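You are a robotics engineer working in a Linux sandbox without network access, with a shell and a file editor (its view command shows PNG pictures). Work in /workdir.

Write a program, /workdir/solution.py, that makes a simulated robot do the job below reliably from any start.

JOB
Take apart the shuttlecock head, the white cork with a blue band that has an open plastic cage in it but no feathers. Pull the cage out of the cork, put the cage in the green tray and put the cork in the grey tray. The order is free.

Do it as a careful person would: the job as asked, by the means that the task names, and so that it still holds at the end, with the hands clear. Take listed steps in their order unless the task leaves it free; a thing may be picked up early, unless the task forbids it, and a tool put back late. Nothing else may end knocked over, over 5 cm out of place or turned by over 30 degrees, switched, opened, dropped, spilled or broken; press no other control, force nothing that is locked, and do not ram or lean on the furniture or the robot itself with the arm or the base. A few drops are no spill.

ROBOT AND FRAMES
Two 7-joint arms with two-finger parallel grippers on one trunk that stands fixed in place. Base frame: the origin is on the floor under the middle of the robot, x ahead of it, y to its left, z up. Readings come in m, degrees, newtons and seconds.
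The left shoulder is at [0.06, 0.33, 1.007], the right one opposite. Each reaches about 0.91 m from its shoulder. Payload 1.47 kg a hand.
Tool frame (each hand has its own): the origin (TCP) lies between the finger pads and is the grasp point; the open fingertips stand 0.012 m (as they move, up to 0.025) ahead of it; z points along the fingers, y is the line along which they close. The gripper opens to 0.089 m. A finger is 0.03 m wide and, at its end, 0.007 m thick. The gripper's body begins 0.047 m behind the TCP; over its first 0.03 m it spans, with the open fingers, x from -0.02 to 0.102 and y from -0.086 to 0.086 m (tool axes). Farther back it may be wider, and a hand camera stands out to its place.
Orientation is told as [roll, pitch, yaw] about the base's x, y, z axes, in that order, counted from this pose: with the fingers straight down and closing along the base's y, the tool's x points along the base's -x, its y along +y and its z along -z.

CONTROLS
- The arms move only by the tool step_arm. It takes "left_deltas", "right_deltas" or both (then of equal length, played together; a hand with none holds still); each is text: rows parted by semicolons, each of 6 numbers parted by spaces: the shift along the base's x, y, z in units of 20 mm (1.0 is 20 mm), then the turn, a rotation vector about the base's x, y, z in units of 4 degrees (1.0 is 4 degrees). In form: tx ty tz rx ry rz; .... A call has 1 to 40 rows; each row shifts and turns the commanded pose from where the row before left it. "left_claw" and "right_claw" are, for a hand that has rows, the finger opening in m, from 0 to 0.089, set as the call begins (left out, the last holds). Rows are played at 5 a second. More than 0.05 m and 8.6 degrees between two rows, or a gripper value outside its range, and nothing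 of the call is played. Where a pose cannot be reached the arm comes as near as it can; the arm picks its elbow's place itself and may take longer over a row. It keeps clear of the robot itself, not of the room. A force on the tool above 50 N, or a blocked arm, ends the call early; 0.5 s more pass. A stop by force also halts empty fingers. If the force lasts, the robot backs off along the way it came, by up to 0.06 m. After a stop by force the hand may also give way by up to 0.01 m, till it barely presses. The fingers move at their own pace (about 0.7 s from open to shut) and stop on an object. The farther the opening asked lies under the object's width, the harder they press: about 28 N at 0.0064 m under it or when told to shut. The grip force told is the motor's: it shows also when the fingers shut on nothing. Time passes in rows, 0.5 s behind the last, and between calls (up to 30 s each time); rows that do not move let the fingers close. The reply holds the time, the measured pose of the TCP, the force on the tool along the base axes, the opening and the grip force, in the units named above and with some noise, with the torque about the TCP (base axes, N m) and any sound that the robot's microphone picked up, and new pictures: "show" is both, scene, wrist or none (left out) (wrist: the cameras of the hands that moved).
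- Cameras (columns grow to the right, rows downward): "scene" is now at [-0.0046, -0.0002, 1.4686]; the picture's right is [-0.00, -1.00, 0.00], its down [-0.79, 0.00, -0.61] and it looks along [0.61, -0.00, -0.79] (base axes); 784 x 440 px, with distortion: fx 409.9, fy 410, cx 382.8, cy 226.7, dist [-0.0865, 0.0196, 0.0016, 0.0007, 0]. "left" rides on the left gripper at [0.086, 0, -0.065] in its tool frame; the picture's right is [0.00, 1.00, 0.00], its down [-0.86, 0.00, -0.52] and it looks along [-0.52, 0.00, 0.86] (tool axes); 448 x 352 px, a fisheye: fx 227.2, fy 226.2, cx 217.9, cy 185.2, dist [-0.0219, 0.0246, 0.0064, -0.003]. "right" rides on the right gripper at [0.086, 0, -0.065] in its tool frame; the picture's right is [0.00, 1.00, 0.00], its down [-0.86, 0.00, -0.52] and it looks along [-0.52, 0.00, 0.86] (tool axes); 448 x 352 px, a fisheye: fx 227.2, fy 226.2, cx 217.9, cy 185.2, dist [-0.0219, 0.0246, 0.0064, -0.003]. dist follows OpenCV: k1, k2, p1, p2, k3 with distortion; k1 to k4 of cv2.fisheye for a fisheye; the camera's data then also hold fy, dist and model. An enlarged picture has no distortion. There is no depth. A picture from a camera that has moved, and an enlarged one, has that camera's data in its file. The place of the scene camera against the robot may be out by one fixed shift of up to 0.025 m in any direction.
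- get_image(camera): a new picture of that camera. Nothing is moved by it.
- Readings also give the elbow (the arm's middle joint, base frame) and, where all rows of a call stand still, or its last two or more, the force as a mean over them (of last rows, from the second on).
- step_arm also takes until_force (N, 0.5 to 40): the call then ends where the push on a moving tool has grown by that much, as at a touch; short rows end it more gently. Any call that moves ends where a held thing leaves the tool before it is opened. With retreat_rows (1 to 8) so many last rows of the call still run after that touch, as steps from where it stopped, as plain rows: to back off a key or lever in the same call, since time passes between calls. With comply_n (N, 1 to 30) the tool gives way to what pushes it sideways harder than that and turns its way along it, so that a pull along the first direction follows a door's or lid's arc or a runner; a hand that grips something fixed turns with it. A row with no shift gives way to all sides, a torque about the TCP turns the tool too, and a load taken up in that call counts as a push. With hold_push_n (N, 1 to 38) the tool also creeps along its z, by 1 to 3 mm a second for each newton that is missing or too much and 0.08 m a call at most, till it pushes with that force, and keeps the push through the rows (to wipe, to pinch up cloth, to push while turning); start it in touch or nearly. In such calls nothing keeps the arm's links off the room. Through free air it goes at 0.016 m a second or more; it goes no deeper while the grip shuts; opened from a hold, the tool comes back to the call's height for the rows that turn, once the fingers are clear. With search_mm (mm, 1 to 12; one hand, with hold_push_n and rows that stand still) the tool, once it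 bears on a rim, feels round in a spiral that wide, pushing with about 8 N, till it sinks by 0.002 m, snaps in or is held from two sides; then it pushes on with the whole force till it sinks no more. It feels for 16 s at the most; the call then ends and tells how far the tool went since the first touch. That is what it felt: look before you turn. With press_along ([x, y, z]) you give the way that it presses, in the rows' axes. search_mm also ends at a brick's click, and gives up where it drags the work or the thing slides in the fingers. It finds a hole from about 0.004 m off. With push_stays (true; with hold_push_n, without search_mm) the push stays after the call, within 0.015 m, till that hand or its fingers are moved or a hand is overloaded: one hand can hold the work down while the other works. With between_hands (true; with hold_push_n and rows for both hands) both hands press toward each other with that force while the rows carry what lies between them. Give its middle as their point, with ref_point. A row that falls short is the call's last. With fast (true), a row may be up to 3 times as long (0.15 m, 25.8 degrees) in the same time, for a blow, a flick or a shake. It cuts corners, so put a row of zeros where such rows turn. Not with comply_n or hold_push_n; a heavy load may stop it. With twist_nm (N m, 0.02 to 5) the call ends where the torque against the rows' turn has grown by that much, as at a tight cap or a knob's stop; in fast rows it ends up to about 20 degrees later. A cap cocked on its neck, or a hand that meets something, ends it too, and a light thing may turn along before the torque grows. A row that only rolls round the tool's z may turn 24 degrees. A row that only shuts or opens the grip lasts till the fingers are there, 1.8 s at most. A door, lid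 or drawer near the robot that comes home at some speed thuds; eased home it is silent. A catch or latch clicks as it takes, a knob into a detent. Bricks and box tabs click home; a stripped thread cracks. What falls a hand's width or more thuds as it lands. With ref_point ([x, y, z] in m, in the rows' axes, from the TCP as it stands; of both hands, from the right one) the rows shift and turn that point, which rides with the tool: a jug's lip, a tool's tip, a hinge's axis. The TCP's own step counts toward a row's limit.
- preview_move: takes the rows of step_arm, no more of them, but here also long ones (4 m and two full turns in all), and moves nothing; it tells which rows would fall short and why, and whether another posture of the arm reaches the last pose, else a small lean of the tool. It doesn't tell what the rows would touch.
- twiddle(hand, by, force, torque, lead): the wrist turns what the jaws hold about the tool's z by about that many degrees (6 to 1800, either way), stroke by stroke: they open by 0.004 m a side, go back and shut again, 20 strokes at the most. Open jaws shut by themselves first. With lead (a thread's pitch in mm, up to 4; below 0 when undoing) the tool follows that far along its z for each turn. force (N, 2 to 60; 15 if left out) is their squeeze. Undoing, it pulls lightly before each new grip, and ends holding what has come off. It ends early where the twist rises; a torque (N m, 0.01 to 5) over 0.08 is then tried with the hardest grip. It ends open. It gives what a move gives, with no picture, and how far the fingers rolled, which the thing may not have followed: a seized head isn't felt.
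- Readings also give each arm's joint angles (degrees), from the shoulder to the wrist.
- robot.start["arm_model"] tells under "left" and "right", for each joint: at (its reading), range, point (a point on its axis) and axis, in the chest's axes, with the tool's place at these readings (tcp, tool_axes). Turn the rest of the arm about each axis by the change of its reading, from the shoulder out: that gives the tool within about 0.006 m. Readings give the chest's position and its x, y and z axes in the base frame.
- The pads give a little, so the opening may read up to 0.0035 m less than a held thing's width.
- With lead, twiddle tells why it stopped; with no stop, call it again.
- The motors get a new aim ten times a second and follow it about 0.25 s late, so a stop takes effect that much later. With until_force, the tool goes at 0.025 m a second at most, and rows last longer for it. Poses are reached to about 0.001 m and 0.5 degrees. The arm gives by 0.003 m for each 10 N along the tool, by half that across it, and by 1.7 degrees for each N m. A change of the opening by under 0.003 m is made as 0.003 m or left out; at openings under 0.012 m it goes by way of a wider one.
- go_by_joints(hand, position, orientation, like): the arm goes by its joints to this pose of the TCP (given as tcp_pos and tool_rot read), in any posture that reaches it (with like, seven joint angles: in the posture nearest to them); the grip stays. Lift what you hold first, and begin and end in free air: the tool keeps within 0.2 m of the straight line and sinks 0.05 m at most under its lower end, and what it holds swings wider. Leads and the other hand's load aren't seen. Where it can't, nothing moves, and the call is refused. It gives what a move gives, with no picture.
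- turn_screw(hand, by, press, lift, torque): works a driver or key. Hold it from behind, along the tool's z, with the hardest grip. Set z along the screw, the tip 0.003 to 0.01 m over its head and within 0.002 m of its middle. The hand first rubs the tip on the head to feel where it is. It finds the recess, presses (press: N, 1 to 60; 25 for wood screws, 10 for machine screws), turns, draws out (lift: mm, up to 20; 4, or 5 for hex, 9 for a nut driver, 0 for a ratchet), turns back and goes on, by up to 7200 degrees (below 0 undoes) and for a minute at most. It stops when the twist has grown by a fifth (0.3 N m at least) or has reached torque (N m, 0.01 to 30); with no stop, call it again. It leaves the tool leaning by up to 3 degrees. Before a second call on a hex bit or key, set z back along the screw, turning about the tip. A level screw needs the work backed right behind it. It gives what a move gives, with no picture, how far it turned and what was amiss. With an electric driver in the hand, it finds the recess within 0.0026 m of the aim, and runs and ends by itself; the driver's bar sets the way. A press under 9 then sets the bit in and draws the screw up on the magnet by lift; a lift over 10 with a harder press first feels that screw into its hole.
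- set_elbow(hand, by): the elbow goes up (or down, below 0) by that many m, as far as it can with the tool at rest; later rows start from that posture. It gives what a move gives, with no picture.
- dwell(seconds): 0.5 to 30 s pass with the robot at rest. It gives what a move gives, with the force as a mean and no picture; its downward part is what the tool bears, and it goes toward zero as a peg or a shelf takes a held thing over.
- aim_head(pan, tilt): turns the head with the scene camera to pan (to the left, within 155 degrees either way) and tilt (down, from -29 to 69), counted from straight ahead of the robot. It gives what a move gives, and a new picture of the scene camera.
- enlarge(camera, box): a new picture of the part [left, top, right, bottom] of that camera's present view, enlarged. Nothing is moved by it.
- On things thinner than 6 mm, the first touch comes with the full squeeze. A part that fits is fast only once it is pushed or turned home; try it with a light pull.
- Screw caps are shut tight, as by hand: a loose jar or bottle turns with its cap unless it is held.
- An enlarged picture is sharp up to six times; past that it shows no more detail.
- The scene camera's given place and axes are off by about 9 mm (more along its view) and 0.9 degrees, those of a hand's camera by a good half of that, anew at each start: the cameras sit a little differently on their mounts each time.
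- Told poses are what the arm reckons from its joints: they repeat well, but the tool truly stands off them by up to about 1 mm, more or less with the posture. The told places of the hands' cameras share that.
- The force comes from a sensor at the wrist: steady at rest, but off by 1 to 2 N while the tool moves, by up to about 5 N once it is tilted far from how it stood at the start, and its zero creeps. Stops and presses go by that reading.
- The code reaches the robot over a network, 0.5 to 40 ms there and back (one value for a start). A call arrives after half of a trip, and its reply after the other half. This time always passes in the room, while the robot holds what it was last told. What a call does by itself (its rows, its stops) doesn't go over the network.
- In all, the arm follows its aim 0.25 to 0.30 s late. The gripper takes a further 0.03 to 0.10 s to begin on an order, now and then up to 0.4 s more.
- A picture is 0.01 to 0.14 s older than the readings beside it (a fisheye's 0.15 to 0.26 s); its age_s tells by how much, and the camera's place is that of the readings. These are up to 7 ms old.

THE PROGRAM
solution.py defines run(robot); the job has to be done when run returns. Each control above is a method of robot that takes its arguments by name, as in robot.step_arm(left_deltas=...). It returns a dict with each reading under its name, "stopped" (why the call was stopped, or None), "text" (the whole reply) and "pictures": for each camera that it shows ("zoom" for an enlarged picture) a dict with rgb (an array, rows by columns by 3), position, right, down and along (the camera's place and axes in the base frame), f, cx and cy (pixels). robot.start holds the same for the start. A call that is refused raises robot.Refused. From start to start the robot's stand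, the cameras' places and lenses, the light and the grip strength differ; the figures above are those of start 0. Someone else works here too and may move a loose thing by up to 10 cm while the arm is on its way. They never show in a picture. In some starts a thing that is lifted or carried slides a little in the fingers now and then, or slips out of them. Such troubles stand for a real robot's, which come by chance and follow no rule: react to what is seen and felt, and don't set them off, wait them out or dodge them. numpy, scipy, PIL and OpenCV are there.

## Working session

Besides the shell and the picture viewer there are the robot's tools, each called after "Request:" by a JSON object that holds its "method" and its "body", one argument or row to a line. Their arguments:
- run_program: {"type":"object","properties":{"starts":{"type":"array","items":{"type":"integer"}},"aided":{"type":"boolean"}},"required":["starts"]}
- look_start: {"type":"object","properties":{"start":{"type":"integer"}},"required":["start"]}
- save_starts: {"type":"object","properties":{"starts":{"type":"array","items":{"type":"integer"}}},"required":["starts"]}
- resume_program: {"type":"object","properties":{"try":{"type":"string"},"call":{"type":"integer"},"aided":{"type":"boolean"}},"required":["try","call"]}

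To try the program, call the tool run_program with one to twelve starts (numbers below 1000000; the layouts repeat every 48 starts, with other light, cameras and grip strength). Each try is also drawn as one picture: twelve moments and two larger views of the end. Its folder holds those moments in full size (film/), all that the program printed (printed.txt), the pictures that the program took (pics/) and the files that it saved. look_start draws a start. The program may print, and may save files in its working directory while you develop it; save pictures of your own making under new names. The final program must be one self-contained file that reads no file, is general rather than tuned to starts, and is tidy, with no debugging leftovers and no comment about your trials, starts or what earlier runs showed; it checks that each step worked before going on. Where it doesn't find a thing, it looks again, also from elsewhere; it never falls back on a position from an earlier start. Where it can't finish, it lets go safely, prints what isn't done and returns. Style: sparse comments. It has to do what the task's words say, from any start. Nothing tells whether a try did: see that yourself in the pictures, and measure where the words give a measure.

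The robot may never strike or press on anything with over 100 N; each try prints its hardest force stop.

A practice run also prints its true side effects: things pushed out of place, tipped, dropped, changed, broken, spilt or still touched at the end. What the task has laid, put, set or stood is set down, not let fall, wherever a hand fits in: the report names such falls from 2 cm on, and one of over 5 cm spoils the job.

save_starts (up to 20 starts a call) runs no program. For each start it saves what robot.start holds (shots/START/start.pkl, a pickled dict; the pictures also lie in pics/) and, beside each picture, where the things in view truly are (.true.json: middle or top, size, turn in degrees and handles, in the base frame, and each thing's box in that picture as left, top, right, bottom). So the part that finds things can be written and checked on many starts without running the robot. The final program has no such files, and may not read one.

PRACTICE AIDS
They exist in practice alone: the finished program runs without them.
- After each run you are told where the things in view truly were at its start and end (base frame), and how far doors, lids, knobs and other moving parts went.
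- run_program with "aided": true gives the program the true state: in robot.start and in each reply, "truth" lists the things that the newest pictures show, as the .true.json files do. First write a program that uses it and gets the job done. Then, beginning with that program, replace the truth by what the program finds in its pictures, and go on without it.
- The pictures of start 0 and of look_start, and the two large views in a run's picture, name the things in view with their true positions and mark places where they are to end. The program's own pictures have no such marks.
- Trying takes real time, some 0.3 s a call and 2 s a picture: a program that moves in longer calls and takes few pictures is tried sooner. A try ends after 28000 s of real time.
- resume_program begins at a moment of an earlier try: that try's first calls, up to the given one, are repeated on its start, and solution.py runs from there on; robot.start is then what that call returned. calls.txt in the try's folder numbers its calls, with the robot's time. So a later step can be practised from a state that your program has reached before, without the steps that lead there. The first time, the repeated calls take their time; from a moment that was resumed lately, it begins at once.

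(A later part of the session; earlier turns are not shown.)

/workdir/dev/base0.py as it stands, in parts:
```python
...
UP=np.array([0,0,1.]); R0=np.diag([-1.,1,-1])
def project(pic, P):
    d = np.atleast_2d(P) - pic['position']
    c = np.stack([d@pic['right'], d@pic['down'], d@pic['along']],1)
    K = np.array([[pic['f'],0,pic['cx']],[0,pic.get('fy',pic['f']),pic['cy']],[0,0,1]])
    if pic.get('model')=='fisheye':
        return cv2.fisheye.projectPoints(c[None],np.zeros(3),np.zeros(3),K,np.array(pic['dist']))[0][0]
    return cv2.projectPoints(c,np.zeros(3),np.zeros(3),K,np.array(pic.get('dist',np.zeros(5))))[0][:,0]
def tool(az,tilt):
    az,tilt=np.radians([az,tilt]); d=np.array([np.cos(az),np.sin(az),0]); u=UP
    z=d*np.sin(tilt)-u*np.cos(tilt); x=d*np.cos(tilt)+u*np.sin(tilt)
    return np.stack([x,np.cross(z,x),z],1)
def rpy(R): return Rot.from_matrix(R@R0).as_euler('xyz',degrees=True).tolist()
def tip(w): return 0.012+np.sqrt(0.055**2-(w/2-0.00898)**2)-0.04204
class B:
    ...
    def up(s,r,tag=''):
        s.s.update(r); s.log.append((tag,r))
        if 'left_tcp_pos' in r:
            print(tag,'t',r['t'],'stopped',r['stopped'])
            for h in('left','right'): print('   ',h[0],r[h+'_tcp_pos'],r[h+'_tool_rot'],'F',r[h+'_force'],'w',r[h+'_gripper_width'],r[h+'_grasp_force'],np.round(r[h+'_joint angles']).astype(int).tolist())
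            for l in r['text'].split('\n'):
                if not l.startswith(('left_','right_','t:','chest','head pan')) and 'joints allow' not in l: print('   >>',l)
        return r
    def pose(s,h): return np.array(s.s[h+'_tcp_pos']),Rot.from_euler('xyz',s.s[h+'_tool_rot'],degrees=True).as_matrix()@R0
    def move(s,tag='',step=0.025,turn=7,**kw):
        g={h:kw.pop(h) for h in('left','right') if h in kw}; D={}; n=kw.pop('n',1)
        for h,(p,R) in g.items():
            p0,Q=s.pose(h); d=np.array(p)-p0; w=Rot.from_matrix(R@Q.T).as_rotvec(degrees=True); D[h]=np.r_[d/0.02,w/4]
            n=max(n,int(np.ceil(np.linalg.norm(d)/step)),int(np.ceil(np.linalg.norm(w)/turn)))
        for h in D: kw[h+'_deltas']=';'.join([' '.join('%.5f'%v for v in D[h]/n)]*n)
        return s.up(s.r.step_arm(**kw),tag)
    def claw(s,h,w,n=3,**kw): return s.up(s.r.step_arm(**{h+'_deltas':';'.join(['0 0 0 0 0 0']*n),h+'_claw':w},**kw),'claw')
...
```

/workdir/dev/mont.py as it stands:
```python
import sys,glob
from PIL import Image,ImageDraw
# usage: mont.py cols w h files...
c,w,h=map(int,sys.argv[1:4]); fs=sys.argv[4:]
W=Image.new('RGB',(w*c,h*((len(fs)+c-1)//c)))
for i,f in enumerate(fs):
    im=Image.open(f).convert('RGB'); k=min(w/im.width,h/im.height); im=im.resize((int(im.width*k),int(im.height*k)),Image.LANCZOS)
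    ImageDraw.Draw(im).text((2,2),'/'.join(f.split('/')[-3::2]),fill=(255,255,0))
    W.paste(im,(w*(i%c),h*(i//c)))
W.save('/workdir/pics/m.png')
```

View /workdir/pics/m.png

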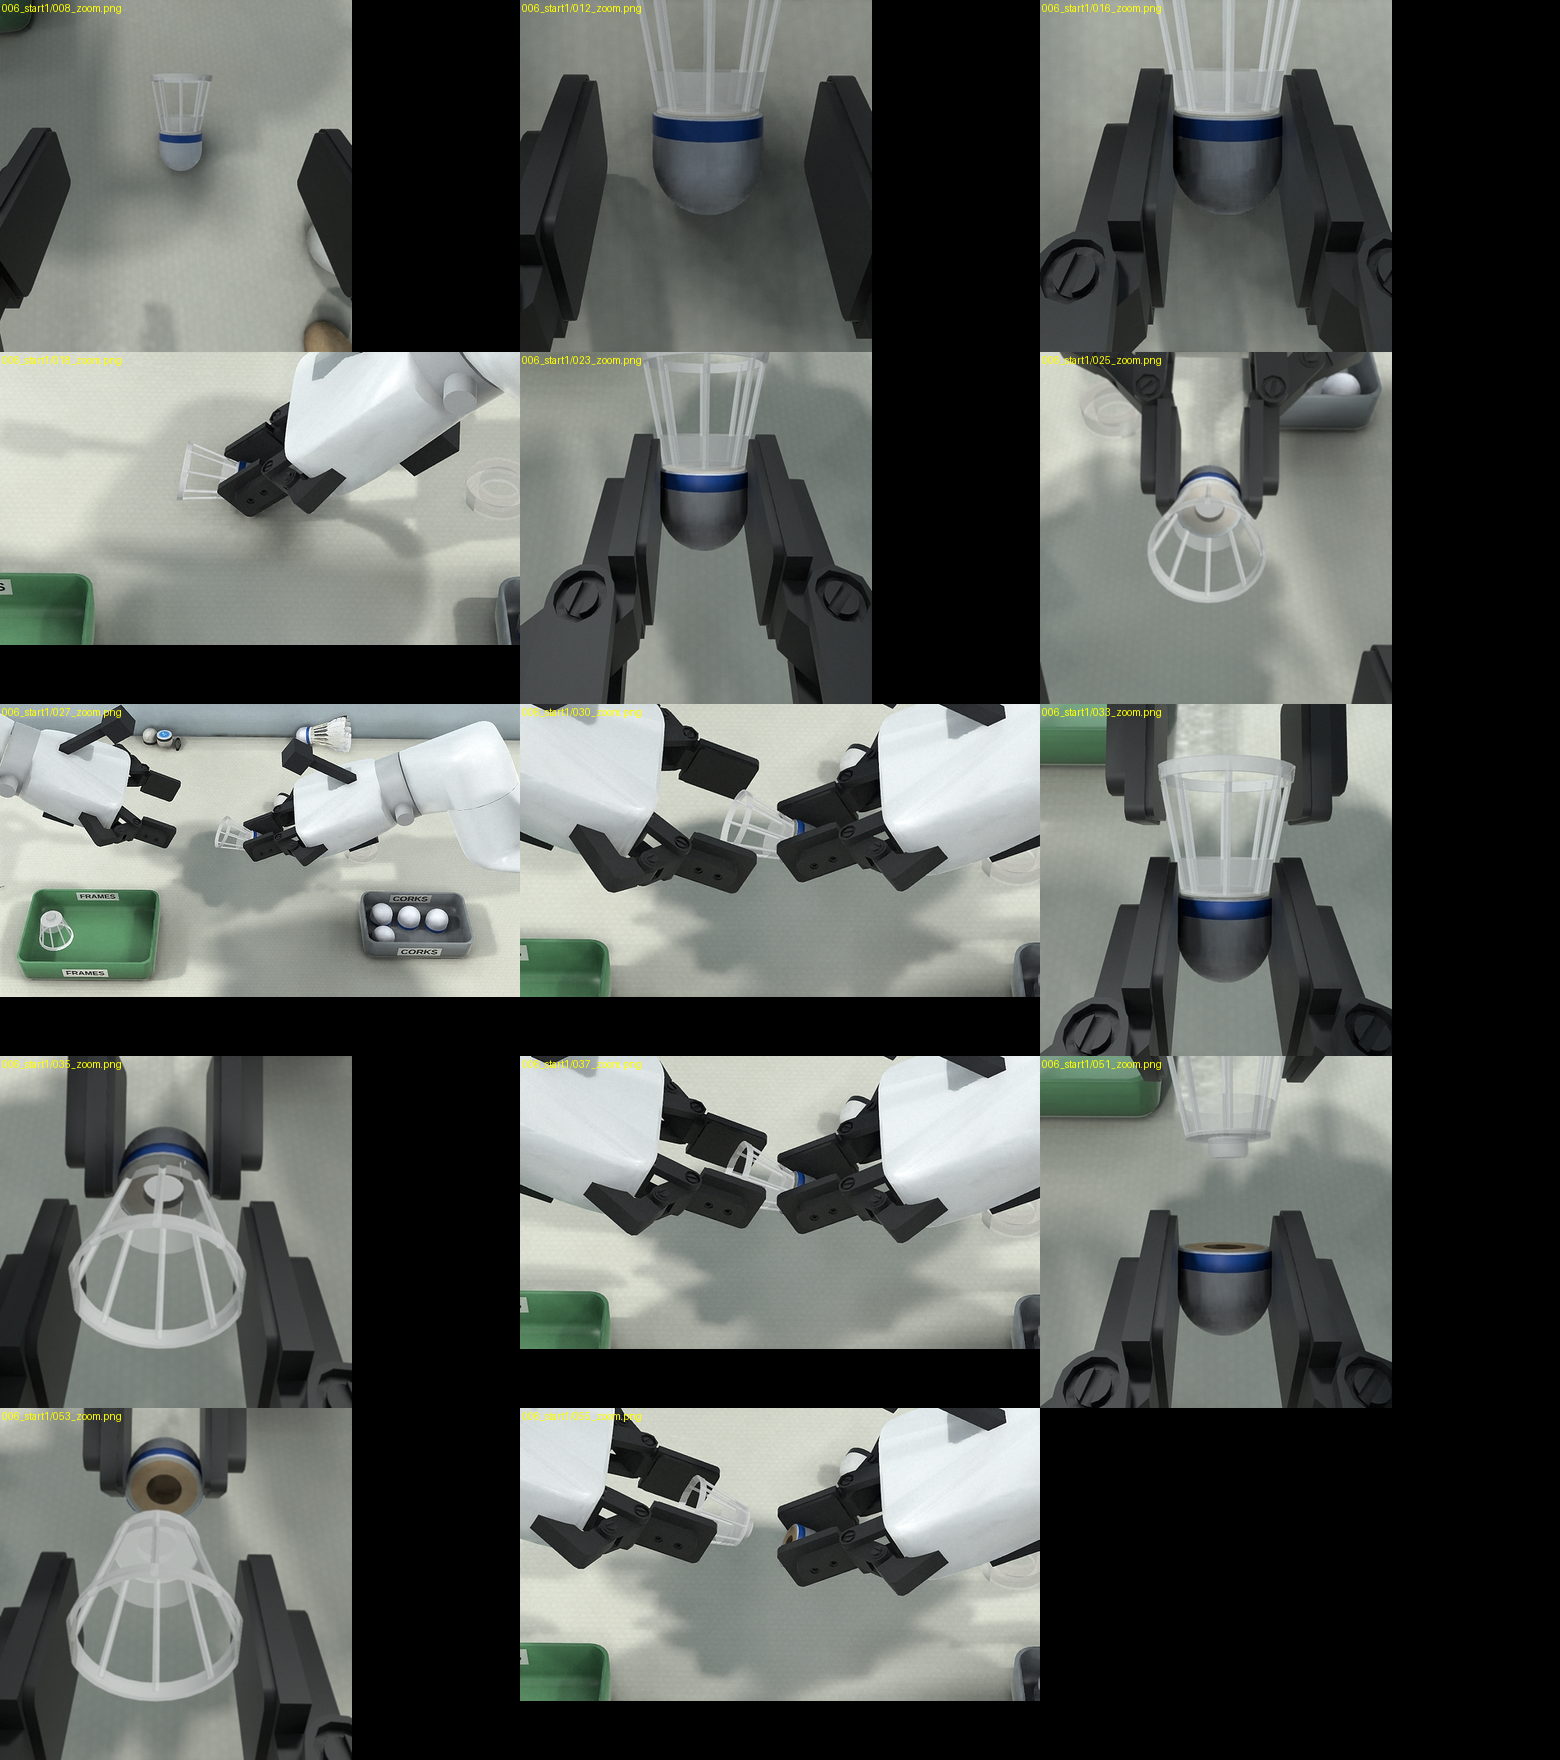

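```bash
cd /workdir; cat > dev/t2.py <<'E'
import sys
def run(robot):
    out=sys.stdout; sys.stdout=open('log.txt','w')
    b=B(robot)
    try: go(robot,b)
    finally:
        sys.stdout.close(); sys.stdout=out
        import json
        L=[]
        for tag,r in b.log:
            L.append(dict(tag=tag,truth=r.get('truth'),pics=list(r.get('pictures') or {}),state=r.get('state')))
        json.dump(L,open('log.json','w'))
def go(robot,b):
    raw=dict(robot.start['pictures']); mount={}
    for h in('left','right'):
        p,R=b.pose(h); mount[h]={k:R.T@(raw[h][k]-(p if k=='position' else 0)) for k in('position','right','down','along')}
    def look(cam,P,rad,tag):
        pic=dict(raw[cam])
        if cam!='scene':
            p,R=b.pose(cam)
            for k,v in mount[cam].items(): pic[k]=R@v+(p if k=='position' else 0)
        P=np.array(P); H,W=pic['rgb'].shape[:2]
        u,v=project(pic,P)[0]; a=pic['f']*np.arctan(rad/np.linalg.norm(P-pic['position'])); aw=a*(W/H if cam=='scene' else 1)
        box=[max(0,int(u-aw)),max(0,int(v-a)),min(W,int(u+aw)),min(H,int(v+a))]
        r=robot.enlarge(camera=cam,box=box); r['state']={k:v for k,v in b.s.items() if k.startswith(('left_','right_'))}
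        b.up(r,cam+':'+tag); return r
    def head(r):
        t=[t for t in r['truth'] if t['name']=='head cork'][0]
        a=tool(t['yaw'],180-t['tilt'])[:,2]; print('TRUTH',t)
        return np.array(t['centre'])+0.0015*a,a,t['yaw']
    def mv(tag,**kw):
        r=b.move(tag,**kw); b.up(robot.dwell(seconds=0.5)); return r
    for h,g in(('right',1),('left',-1)):
        b.up(robot.go_by_joints(hand=h,position=[0.6,-0.45*g,0.95],orientation=rpy(tool(10*g,40)),like=[-30,15,30,110,0,50,-20]),'ready')
    b.up(robot.step_arm(left_deltas='0 0 0 0 0 0;0 0 0 0 0 0;0 0 0 0 0 0',right_deltas='0 0 0 0 0 0;0 0 0 0 0 0;0 0 0 0 0 0',left_claw=0.055,right_claw=0.055))
    r=b.up(robot.aim_head(pan=0,tilt=45)); raw['scene']=r['pictures']['scene']
    T={t['name']:t for t in r['truth']}
    for h in('right','left'):
        p,R=b.pose(h); look(h,p+0.012*R[:,2],0.055,'fingers')
    for y in(0.2,-0.2): r1=look('scene',[0.7,y,0.76],0.2,'tile')
    S,a,az=head(r); look('scene',S,0.09,'head')
    spot=(np.array(T['frames tray']['centre'])+T['corks tray']['centre'])/2+[0.02,0,0]; spot[2]=0.763
    def lengthwise(S,a,az):
        R=tool(az-90,40); c=S+0.017*a; c[2]=0.753
        return c+0.015*R[:,0]-tip(0.058)*R[:,2],R
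    for i in range(3):
        p,R=lengthwise(S,a,az)
        mv('hover',left=(p+0.05*UP,R),left_claw=0.08)
        S0=S; S,a,az=head(look('left',S+0.015*a,0.07,'hover'))
        if np.linalg.norm(S-S0)<0.003: break
    mv('down',left=(p+0.008*UP,R),step=0.01); mv('down',left=(p,R),step=0.002,until_force=4)
    b.claw('left',0.0)
    head(look('left',S+0.015*a,0.05,'held'))
    mv('lift',left=(p+0.015*UP,R),step=0.005)
    d=spot-S
    mv('carry',left=(p+d+0.015*UP,R),step=0.015)
    head(look('left',spot+0.015*a+0.015*UP,0.05,'held'))
    mv('set',left=(p+d+0.001*UP,R),step=0.002,until_force=3)
    b.claw('left',0.08)
    mv('up',left=(p+d+0.06*UP,R),step=0.015)
    mv('away',left=(spot+[0,0.22,0.13],tool(-60,50)))
    S,a,az=head(look('scene',spot,0.09,'head'))
    def square(S,a,az):
        R=tool(az,45); E=S+0.0115*a
        return E+(0.752-E[2])/R[2,0]*R[:,0]+0.015*R[:,0]-tip(0.025)*R[:,2],R
    for i in range(3):
        p,R=square(S,a,az)
        mv('hover',right=(p+0.05*UP,R),right_claw=0.055)
        S0=S; S,a,az=head(look('right',S+0.015*a,0.07,'hover'))
        if np.linalg.norm(S-S0)<0.003: break
    mv('down',right=(p+0.008*UP,R),step=0.01); mv('down',right=(p,R),step=0.002,until_force=4)
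    b.claw('right',0.0)
    p1,R1=b.pose('right'); Sl=R1.T@(S-p1); al=R1.T@a
    R=tool(90,62); S=spot+0.035*UP; p=S-R@Sl; a=R@al
    mv('lift',right=(p1+0.02*UP,R1),step=0.01)
    el=np.degrees(np.arcsin(a[2])); RL=tool(-90,90-el)
    pl=S+a*(0.030+tip(0.039))
    mv('meet',right=(p,R),left=(pl+0.05*a,RL),left_claw=0.07)
    head(look('right',S+0.015*a,0.05,'meet')); S,a,_=head(look('left',S+0.02*a,0.05,'meet'))
    pl=S+a*(0.030+tip(0.039))
    mv('in',left=(pl,RL),step=0.008)
    b.claw('left',0.0)
    for i in range(12):
        r=b.up(robot.step_arm(left_deltas=';'.join(['%f %f %f 0 0 0'%tuple(a*0.002/0.02)]*2)),'pull')
        if 'pop' in r['text']: break
    mv('apart',left=(pl+0.07*a,RL),step=0.008)
    look('right',S+0.015*a,0.05,'apart'); look('left',S+0.1*a,0.05,'apart')
    r=look('scene',spot,0.2,'tile'); T.update({t['name']:t for t in r['truth']})
    g=np.array(T['frames tray']['centre']); g[2]=0.75
    mv('over',left=(g+[0,-0.02,0.10],tool(0,0)))
    look('left',g+0.02*UP,0.12,'tray')
    Rg=tool(0,30); q=g+[0.015,-0.025,0.004+0.003]-Rg@[-0.0115,0,0.044]
    mv('tilt',left=(q+0.045*UP,Rg))
    mv('set',left=(q,Rg),step=0.003,until_force=3)
    b.claw('left',0.052)
    mv('up',left=(q+0.06*UP,Rg),step=0.01)
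    mv('over',left=(g+[0,-0.02,0.13],tool(0,0))); look('left',g+0.02*UP,0.12,'trayafter')
    g=np.array(T['corks tray']['centre']); g[2]=0.75
    mv('up',right=(p+0.02*UP,R))
    mv('over',right=(g+[-0.01,0,0.085],tool(0,0)))
    look('right',g+0.02*UP,0.11,'tray')
    p,R=b.pose('right'); head(look('right',p+R@Sl,0.04,'corkheld'))
    Rg=tool(0,28); q=g+[-0.019,-0.008,0.004+0.016]-Rg@Sl
    mv('tilt',right=(q+0.045*UP,Rg))
    mv('set',right=(q,Rg),step=0.003,until_force=3)
    look('scene',g,0.09,'set')
    b.claw('right',0.034)
    mv('up',right=(q+0.06*UP,Rg),step=0.01)
    mv('over',right=(g+[-0.01,0,0.12],tool(0,0))); look('right',g+0.02*UP,0.11,'trayafter')
E
cat dev/base0.py dev/t2.py > solution.py
```

```text
(no output)
```

Request:
{"method": "run_program", "body": {
  "starts": [2,4,9,15,17,33],
  "aided": true
}}

```text
start 2: the program ran to its end; ended at 116 s after 94 calls; force stops 0; side effects: none; picture: runs/007_start2/film.png
truly, at the start (base frame, m): head cork middle [0.823, 0.011, 0.763], turned 84.0 degrees; stalk frame middle [0.826, 0.037, 0.766], turned 84.0 degrees; frames tray middle [0.67, 0.18, 0.767], turned -90.0 degrees; corks tray middle [0.69, -0.2, 0.765], turned -90.0 degrees; blue-banded cork middle [0.672, -0.161, 0.765], turned 70.0 degrees; blue-banded cork middle [0.703, -0.196, 0.765], turned -55.0 degrees; blue-banded cork middle [0.699, -0.229, 0.765], turned -40.0 degrees; blue-banded cork middle [0.707, -0.163, 0.765], turned -70.0 degrees
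truly, at the end (base frame, m): head cork middle [0.665, -0.207, 0.766], turned 0.0 degrees; stalk frame middle [0.674, 0.154, 0.769], turned 156.0 degrees; frames tray middle [0.671, 0.18, 0.767], turned -90.0 degrees; corks tray middle [0.69, -0.2, 0.765], turned -90.0 degrees; blue-banded cork middle [0.703, -0.196, 0.765], turned -55.0 degrees; blue-banded cork middle [0.699, -0.232, 0.765], turned -40.0 degrees; blue-banded cork middle [0.672, -0.161, 0.765], turned 70.0 degrees; blue-banded cork middle [0.707, -0.163, 0.765], turned -70.0 degrees; stalk frame middle [0.676, 0.225, 0.774], turned -90.0 degrees; clear tape roll middle [0.827, -0.152, 0.757], turned -90.0 degrees; feather middle [0.717, 0.33, 0.761], turned -140.0 degrees; feather middle [0.727, 0.331, 0.762], turned -145.0 degrees; feather middle [0.71, 0.333, 0.752], turned -170.0 degrees; feather middle [0.75, 0.338, 0.759], turned 173.0 degrees; feather middle [0.712, 0.35, 0.752], turned -172.0 degrees; feather middle [0.727, 0.349, 0.76], turned 165.0 degrees

start 4: the program ran to its end; ended at 117 s after 91 calls; force stops 0; side effects: none; picture: runs/007_start4/film.png
truly, at the start (base frame, m): head cork middle [0.773, 0.061, 0.763], turned 84.0 degrees; stalk frame middle [0.776, 0.087, 0.766], turned 84.0 degrees; frames tray middle [0.62, 0.23, 0.767], turned -90.0 degrees; corks tray middle [0.64, -0.15, 0.765], turned -90.0 degrees; blue-banded cork middle [0.622, -0.111, 0.765], turned 70.0 degrees; stalk frame middle [0.625, 0.275, 0.774], turned -90.0 degrees; blue-banded cork middle [0.649, -0.179, 0.765], turned -40.0 degrees; blue-banded cork middle [0.653, -0.146, 0.765], turned -55.0 degrees; blue-banded cork middle [0.657, -0.113, 0.765], turned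 -70.0 degrees; feather middle [0.667, 0.38, 0.761], turned -140.0 degrees; feather middle [0.66, 0.383, 0.752], turned -170.0 degrees; feather middle [0.677, 0.381, 0.762], turned -145.0 degrees; feather middle [0.641, 0.425, 0.761], turned -122.0 degrees; feather middle [0.662, 0.4, 0.752], turned -172.0 degrees
truly, at the end (base frame, m): head cork middle [0.615, -0.157, 0.766], turned 0.0 degrees; stalk frame middle [0.606, 0.202, 0.769], turned 173.0 degrees; frames tray middle [0.62, 0.23, 0.767], turned -90.0 degrees; corks tray middle [0.64, -0.15, 0.765], turned -90.0 degrees; blue-banded cork middle [0.653, -0.146, 0.765], turned -55.0 degrees; blue-banded cork middle [0.65, -0.182, 0.765], turned -40.0 degrees; blue-banded cork middle [0.622, -0.111, 0.765], turned 70.0 degrees; blue-banded cork middle [0.657, -0.113, 0.765], turned -70.0 degrees; stalk frame middle [0.625, 0.275, 0.774], turned -90.0 degrees; clear tape roll middle [0.777, -0.102, 0.757], turned -90.0 degrees; feather middle [0.667, 0.38, 0.761], turned -140.0 degrees; feather middle [0.66, 0.383, 0.752], turned -170.0 degrees; feather middle [0.7, 0.388, 0.759], turned 173.0 degrees; feather middle [0.662, 0.4, 0.752], turned -172.0 degrees; feather middle [0.677, 0.399, 0.76], turned 165.0 degrees; feather middle [0.641, 0.425, 0.761], turned -122.0 degrees

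start 9: the program ran to its end; ended at 118 s after 93 calls; force stops 0; side effects: none; picture: runs/007_start9/film.png
truly, at the start (base frame, m): head cork middle [0.773, 0.061, 0.763], turned 84.0 degrees; stalk frame middle [0.776, 0.087, 0.766], turned 84.0 degrees; frames tray middle [0.62, 0.23, 0.767], turned -90.0 degrees; corks tray middle [0.64, -0.15, 0.765], turned -90.0 degrees; blue-banded cork middle [0.622, -0.111, 0.765], turned 70.0 degrees; blue-banded cork middle [0.653, -0.146, 0.765], turned -55.0 degrees; blue-banded cork middle [0.657, -0.113, 0.765], turned -70.0 degrees; blue-banded cork middle [0.649, -0.179, 0.765], turned -40.0 degrees; stalk frame middle [0.625, 0.275, 0.774], turned -90.0 degrees; clear tape roll middle [0.777, -0.102, 0.757], turned -90.0 degrees
truly, at the end (base frame, m): head cork middle [0.615, -0.158, 0.766], turned 0.0 degrees; stalk frame middle [0.622, 0.201, 0.769], turned 144.0 degrees; frames tray middle [0.621, 0.23, 0.767], turned -90.0 degrees; corks tray middle [0.64, -0.15, 0.765], turned -90.0 degrees; blue-banded cork middle [0.653, -0.146, 0.765], turned -55.0 degrees; blue-banded cork middle [0.65, -0.179, 0.765], turned -40.0 degrees; blue-banded cork middle [0.622, -0.111, 0.765], turned 70.0 degrees; blue-banded cork middle [0.657, -0.113, 0.765], turned -70.0 degrees; stalk frame middle [0.625, 0.275, 0.774], turned -90.0 degrees; clear tape roll middle [0.777, -0.102, 0.757], turned -90.0 degrees; feather middle [0.667, 0.38, 0.761], turned -140.0 degrees; feather middle [0.677, 0.381, 0.762], turned -145.0 degrees; feather middle [0.66, 0.383, 0.752], turned -170.0 degrees; feather middle [0.662, 0.4, 0.752], turned -172.0 degrees; feather middle [0.677, 0.399, 0.76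], turned 165.0 degrees; feather middle [0.669, 0.414, 0.768], turned 175.0 degrees

start 15: the program ran to its end; ended at 118 s after 91 calls; force stops 0; side effects: none; picture: runs/007_start15/film.png
truly, at the start (base frame, m): head cork middle [0.773, -0.039, 0.763], turned 84.0 degrees; stalk frame middle [0.776, -0.013, 0.766], turned 84.0 degrees; frames tray middle [0.62, 0.13, 0.767], turned -90.0 degrees; corks tray middle [0.64, -0.25, 0.765], turned -90.0 degrees; stalk frame middle [0.625, 0.175, 0.774], turned -90.0 degrees; blue-banded cork middle [0.622, -0.211, 0.765], turned 70.0 degrees; feather middle [0.667, 0.28, 0.761], turned -140.0 degrees; feather middle [0.66, 0.283, 0.752], turned -170.0 degrees; feather middle [0.677, 0.281, 0.762], turned -145.0 degrees; feather middle [0.641, 0.325, 0.761], turned -122.0 degrees; feather middle [0.662, 0.3, 0.752], turned -172.0 degrees; blue-banded cork middle [0.653, -0.246, 0.765], turned -55.0 degrees; blue-banded cork middle [0.649, -0.279, 0.765], turned -40.0 degrees; blue-banded cork middle [0.657, -0.213, 0.765], turned -70.0 degrees; feather middle [0.669, 0.314, 0.768], turned 175.0 degrees; feather middle [0.647, 0.326, 0.753], turned -168.0 degrees
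truly, at the end (base frame, m): head cork middle [0.617, -0.258, 0.766], turned 0.0 degrees; stalk frame middle [0.617, 0.108, 0.769], turned -162.0 degrees; frames tray middle [0.62, 0.13, 0.767], turned -90.0 degrees; corks tray middle [0.64, -0.25, 0.765], turned -90.0 degrees; blue-banded cork middle [0.653, -0.246, 0.765], turned -55.0 degrees; blue-banded cork middle [0.65, -0.281, 0.765], turned -40.0 degrees; blue-banded cork middle [0.622, -0.211, 0.765], turned 70.0 degrees; blue-banded cork middle [0.657, -0.213, 0.765], turned -70.0 degrees; stalk frame middle [0.625, 0.175, 0.774], turned -90.0 degrees; clear tape roll middle [0.777, -0.202, 0.757], turned -90.0 degrees; feather middle [0.667, 0.28, 0.761], turned -140.0 degrees; feather middle [0.66, 0.283, 0.752], turned -170.0 degrees; feather middle [0.7, 0.288, 0.759], turned 173.0 degrees; feather middle [0.662, 0.3, 0.752], turned -172.0 degrees; feather middle [0.677, 0.299, 0.76], turned 165.0 degrees; feather middle [0.669, 0.314, 0.768], turned 175.0 degrees

start 17: the program ran to its end; ended at 117 s after 91 calls; force stops 0; side effects: none; picture: runs/007_start17/film.png
truly, at the start (base frame, m): head cork middle [0.823, 0.011, 0.763], turned 84.0 degrees; stalk frame middle [0.826, 0.037, 0.766], turned 84.0 degrees; frames tray middle [0.67, 0.18, 0.767], turned -90.0 degrees; corks tray middle [0.69, -0.2, 0.765], turned -90.0 degrees; stalk frame middle [0.675, 0.225, 0.774], turned -90.0 degrees; blue-banded cork middle [0.672, -0.161, 0.765], turned 70.0 degrees
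truly, at the end (base frame, m): head cork middle [0.665, -0.207, 0.766], turned 1.0 degrees; stalk frame middle [0.667, 0.148, 0.769], turned 142.0 degrees; frames tray middle [0.671, 0.18, 0.767], turned -90.0 degrees; corks tray middle [0.69, -0.2, 0.765], turned -90.0 degrees; blue-banded cork middle [0.703, -0.196, 0.765], turned -55.0 degrees; blue-banded cork middle [0.672, -0.161, 0.765], turned 70.0 degrees; blue-banded cork middle [0.7, -0.233, 0.765], turned -40.0 degrees; blue-banded cork middle [0.707, -0.163, 0.765], turned -70.0 degrees; stalk frame middle [0.676, 0.225, 0.774], turned -90.0 degrees; clear tape roll middle [0.827, -0.152, 0.757], turned -90.0 degrees; feather middle [0.717, 0.33, 0.761], turned -140.0 degrees; feather middle [0.71, 0.333, 0.752], turned -170.0 degrees; feather middle [0.75, 0.338, 0.759], turned 173.0 degrees; feather middle [0.727, 0.349, 0.76], turned 165.0 degrees; feather middle [0.691, 0.375, 0.761], turned -122.0 degrees; feather middle [0.719, 0.364, 0.768], turned 175.0 degrees

start 33: the program ran to its end; ended at 113 s after 89 calls; force stops 0; side effects: none; picture: runs/007_start33/film.png
truly, at the start (base frame, m): head cork middle [0.773, 0.011, 0.763], turned 84.0 degrees; stalk frame middle [0.776, 0.037, 0.766], turned 84.0 degrees; frames tray middle [0.62, 0.18, 0.767], turned -90.0 degrees; corks tray middle [0.64, -0.2, 0.765], turned -90.0 degrees; blue-banded cork middle [0.649, -0.229, 0.765], turned -40.0 degrees; blue-banded cork middle [0.653, -0.196, 0.765], turned -55.0 degrees; blue-banded cork middle [0.622, -0.161, 0.765], turned 70.0 degrees; blue-banded cork middle [0.657, -0.163, 0.765], turned -70.0 degrees; stalk frame middle [0.625, 0.225, 0.774], turned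 -90.0 degrees; feather middle [0.667, 0.33, 0.761], turned -140.0 degrees; feather middle [0.641, 0.375, 0.761], turned -122.0 degrees; feather middle [0.66, 0.333, 0.752], turned -170.0 degrees; feather middle [0.677, 0.331, 0.762], turned -145.0 degrees; clear tape roll middle [0.777, -0.152, 0.757], turned -90.0 degrees; feather middle [0.662, 0.35, 0.752], turned -172.0 degrees; feather middle [0.653, 0.366, 0.753], turned -170.0 degrees
truly, at the end (base frame, m): head cork middle [0.615, -0.208, 0.766], turned 0.0 degrees; stalk frame middle [0.612, 0.158, 0.769], turned -165.0 degrees; frames tray middle [0.62, 0.18, 0.767], turned -90.0 degrees; corks tray middle [0.64, -0.2, 0.765], turned -90.0 degrees; blue-banded cork middle [0.653, -0.196, 0.765], turned -55.0 degrees; blue-banded cork middle [0.65, -0.232, 0.765], turned -40.0 degrees; blue-banded cork middle [0.622, -0.161, 0.765], turned 70.0 degrees; blue-banded cork middle [0.657, -0.163, 0.765], turned -70.0 degrees; stalk frame middle [0.625, 0.225, 0.774], turned -90.0 degrees; clear tape roll middle [0.777, -0.152, 0.757], turned -90.0 degrees; feather middle [0.667, 0.33, 0.761], turned -140.0 degrees; feather middle [0.66, 0.333, 0.752], turned -170.0 degrees; feather middle [0.7, 0.338, 0.759], turned 173.0 degrees; feather middle [0.662, 0.35, 0.752], turned -172.0 degrees; feather middle [0.677, 0.349, 0.76], turned 165.0 degrees; feather middle [0.669, 0.364, 0.768], turned 175.0 degrees
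```

```bash
cd /workdir; ls runs/007_start2; for s in 2 4 9 15 17 33; do echo == $s; f=$(find runs/007_start$s -name log.txt); grep -E "stopped [^N]|>>" $f | grep -v times | cut -c1-150; grep TRUTH $f | sed -E "s/.*centre': (\[[^]]*\]).*yaw': ([-0-9.]*), 'tilt': ([0-9]*).*/\1 \2 \3/" | tr '\n' ';'; echo; grep -A1 ^pull $f | grep -o "F \[[^]]*\] w [0-9. ]*" | tail -2 | head -1; done; python3 dev/mont.py 5 360 300 runs/007_start4/pics/*zoom.png
```

```text
calls.txt
film
film.png
log.json
log.txt
pics
printed.txt
solution.py
== 2
   >> heard: pop
set t 88.2 stopped stopped in row 15 (left hand): the force on the tool changed by as much as was asked; the commanded pose now lies on the row's line
   >> stopped in row 15 (left hand): the force on the tool changed by as much as was asked; the commanded pose now lies on the row's line, as far alon
[0.823, 0.011, 0.763] 84.0 81;[0.823, 0.011, 0.763] 84.0 81;[0.824, 0.012, 0.762] 82.0 79;[0.701, -0.01, 0.776] 80.0 80;[0.702, -0.01, 0.763] 83.0 81;[0.702, -0.01, 0.763] 83.0 81;[0.699, -0.011, 0.798] 89.0 65;[0.699, -0.011, 0.798] 89.0 65;[0.672, -0.2, 0.817] -180.0 124;
F [1.6, -16.5, -6.5] w 0.0388 27.7 
== 4
   >> heard: pop
[0.773, 0.061, 0.763] 84.0 81;[0.773, 0.061, 0.763] 84.0 81;[0.774, 0.062, 0.763] 81.0 82;[0.651, 0.04, 0.777] 79.0 82;[0.651, 0.04, 0.763] 83.0 81;[0.651, 0.04, 0.763] 83.0 81;[0.649, 0.039, 0.795] 91.0 61;[0.649, 0.039, 0.795] 91.0 61;[0.621, -0.15, 0.816] 180.0 123;
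F [2.3, -12.9, -6.7] w 0.0383 27.3 
== 9
   >> heard: pop
set t 89.8 stopped stopped in row 16 (left hand): the force on the tool changed by as much as was asked; the commanded pose now lies on the row's line
   >> stopped in row 16 (left hand): the force on the tool changed by as much as was asked; the commanded pose now lies on the row's line, as far alon
set t 110.5 stopped stopped in row 15 (right hand): the force on the tool changed by as much as was asked; the commanded pose now lies on the row's li
   >> stopped in row 15 (right hand): the force on the tool changed by as much as was asked; the commanded pose now lies on the row's line, as far alo
[0.773, 0.061, 0.763] 84.0 81;[0.773, 0.061, 0.763] 84.0 81;[0.773, 0.062, 0.763] 83.0 81;[0.65, 0.04, 0.778] 83.0 81;[0.651, 0.04, 0.763] 83.0 81;[0.651, 0.04, 0.763] 83.0 81;[0.65, 0.038, 0.796] 89.0 64;[0.65, 0.038, 0.796] 89.0 64;[0.623, -0.15, 0.816] -180.0 121;
F [0.8, -16.8, -8.4] w 0.0388 27.7 
== 15
   >> heard: pop
set t 110.0 stopped stopped in row 15 (right hand): the force on the tool changed by as much as was asked; the commanded pose now lies on the row's li
   >> stopped in row 15 (right hand): the force on the tool changed by as much as was asked; the commanded pose now lies on the row's line, as far alo
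[0.773, -0.039, 0.763] 84.0 81;[0.773, -0.039, 0.763] 84.0 81;[0.774, -0.037, 0.763] 91.0 81;[0.65, -0.06, 0.778] 91.0 82;[0.65, -0.058, 0.763] 87.0 82;[0.65, -0.058, 0.763] 87.0 82;[0.65, -0.062, 0.797] 86.0 65;[0.65, -0.062, 0.797] 86.0 65;[0.623, -0.249, 0.818] -177.0 127;
F [-2.6, -13.3, -5.5] w 0.0384 28.2 
== 17
   >> heard: pop
set t 88.2 stopped stopped in row 16 (left hand): the force on the tool changed by as much as was asked; the commanded pose now lies on the row's line
   >> stopped in row 16 (left hand): the force on the tool changed by as much as was asked; the commanded pose now lies on the row's line, as far alon
[0.823, 0.011, 0.763] 84.0 81;[0.823, 0.011, 0.763] 84.0 81;[0.823, 0.011, 0.763] 85.0 82;[0.7, -0.011, 0.777] 88.0 81;[0.699, -0.01, 0.763] 87.0 82;[0.699, -0.01, 0.763] 87.0 82;[0.699, -0.01, 0.798] 93.0 63;[0.699, -0.01, 0.798] 93.0 63;[0.674, -0.2, 0.817] 179.0 126;
F [4.4, -12.2, -7.7] w 0.0385 27.8 
== 33
   >> heard: pop
[0.773, 0.011, 0.763] 84.0 81;[0.773, 0.011, 0.763] 84.0 81;[0.774, 0.013, 0.763] 90.0 80;[0.651, -0.009, 0.777] 91.0 80;[0.65, -0.009, 0.763] 86.0 82;[0.65, -0.009, 0.763] 86.0 82;[0.65, -0.011, 0.798] 89.0 65;[0.65, -0.011, 0.798] 89.0 65;[0.622, -0.201, 0.818] -179.0 127;
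F [0.0, -10.8, -4.2] w 0.0389 27.9 
```

View /workdir/pics/m.png

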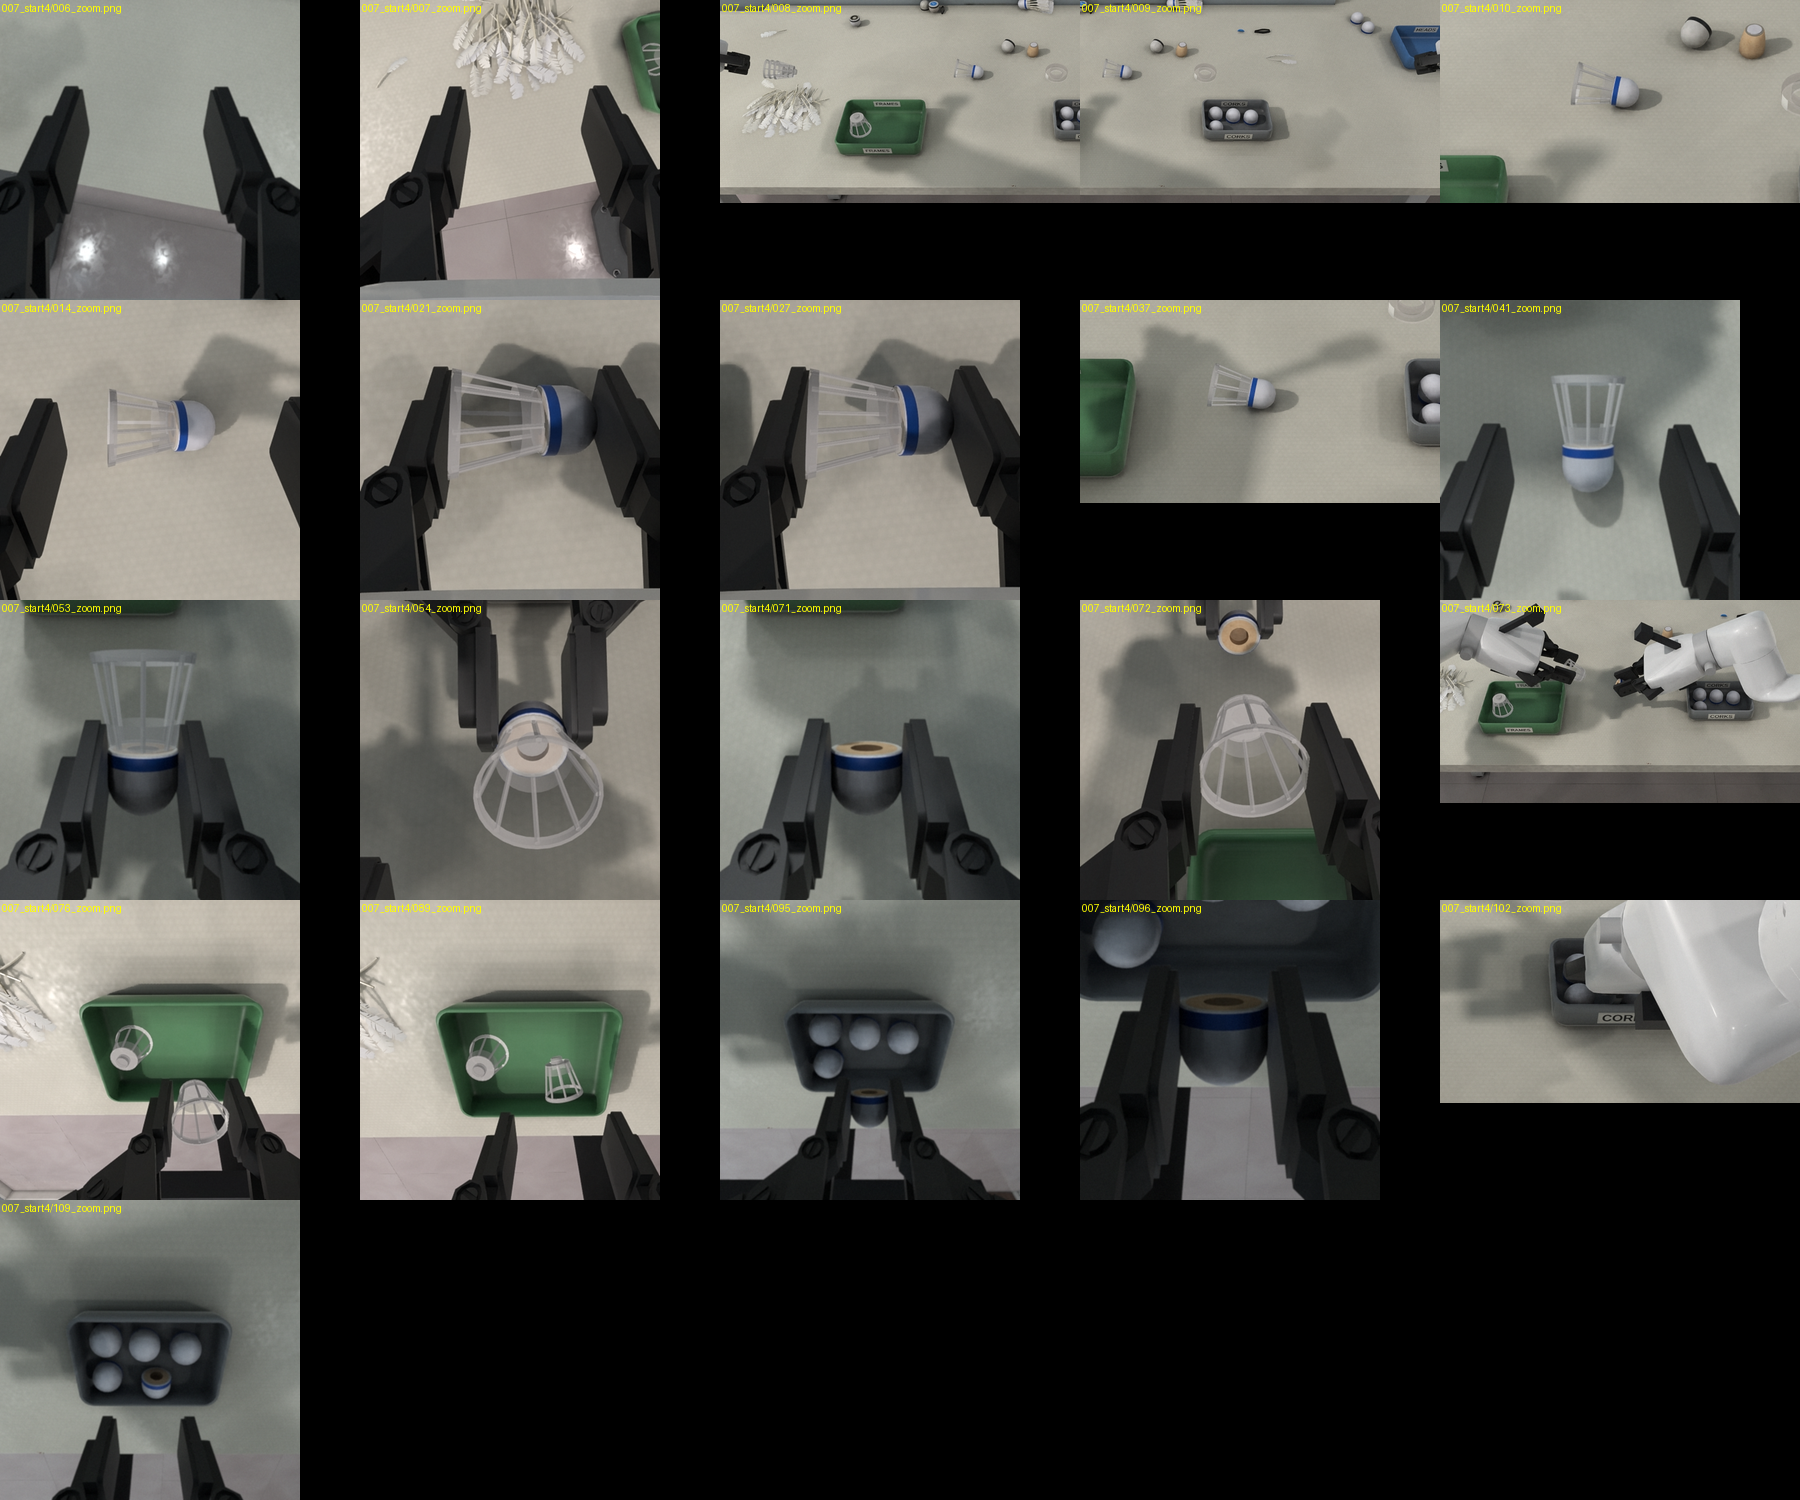

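```bash
cd /workdir; cat > dev/data.py <<'E'
import json,glob,numpy as np
from PIL import Image
from scipy.spatial.transform import Rotation as Rot
np.set_printoptions(precision=2,suppress=True,linewidth=170)
def pic(f):
    d=json.load(open(f[:-4]+'.json')); d={k:(np.array(v) if isinstance(v,list) else v) for k,v in d.items()}
    d['rgb']=np.array(Image.open(f).convert('RGB')); return d
def load(run):
    L=[e for e in json.load(open(run+'/log.json')) if e['pics']==['zoom']]
    fs=sorted(glob.glob(run+'/pics/*_zoom.png')); assert len(fs)==len(L)
    for e,f in zip(L,fs):
        e['file']=f; e['pic']=pic(f); e['cam'],e['kind']=e['tag'].split(':')
        for h in('left','right'):
            s=e['state']; e[h]=(np.array(s[h+'_tcp_pos']),Rot.from_euler('xyz',s[h+'_tool_rot'],degrees=True).as_matrix()@np.diag([-1.,1,-1]),s[h+'_gripper_width'])
    return L
RUNS=sorted(glob.glob('/workdir/runs/007_*'))
E
cd dev; python3 - <<'E'
from data import *
for r in RUNS[:2]:
  for h in('left','right'):
    A=[]
    for e in load(r):
        if e['cam']==h:
            p,R,w=e[h]; A.append(np.r_[R.T@(e['pic']['position']-p)*1000,R.T@e['pic']['along']*57.3])
    print(h,np.mean(A,0),np.ptp(A,axis=0))
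L=load(RUNS[0])
a=[e for e in L if e['kind']=='fingers'][0]['pic']; print({k:v for k,v in a.items() if k!='rgb'})
b=[e for e in L if e['tag']=='left:hover'][0]['pic']
c=[e for e in L if e['tag']=='right:trayafter'][0]['pic']
W=Image.new('RGB',(1500,600))
W.paste(Image.fromarray(a['rgb'][110:310,50:183]).resize((400,600),Image.BICUBIC),(0,0))
W.paste(Image.fromarray(b['rgb'][100:290,140:340]).resize((550,520),Image.BICUBIC),(400,0))
W.paste(Image.fromarray(np.clip(c['rgb'][110:360,90:360]*1.6,0,255).astype('uint8')).resize((550,510),Image.BICUBIC),(950,0))
W.save('../pics/m.png')
E
```

```text
left [ 85.44  -0.85 -64.9  -29.62   0.02  49.05] [0.38 0.52 0.72 0.07 0.09 0.04]
right [ 87.68  -0.9  -64.3  -29.63   0.01  49.04] [0.17 0.42 0.57 0.09 0.1  0.05]
left [ 85.52  -0.82 -64.95 -29.64   0.01  49.04] [0.4  0.34 0.34 0.08 0.18 0.05]
right [ 87.59  -0.89 -64.09 -29.64   0.01  49.04] [0.42 0.53 0.4  0.09 0.12 0.06]
{'position': array([ 0.63, -0.44,  1.06]), 'right': array([ 0.18, -0.98,  0.  ]), 'down': array([-0.97, -0.17, -0.15]), 'along': array([ 0.15,  0.03, -0.99]), 'f': 374.4, 'cx': 219.5, 'cy': 63.7, 'age_s': 0.208}
```

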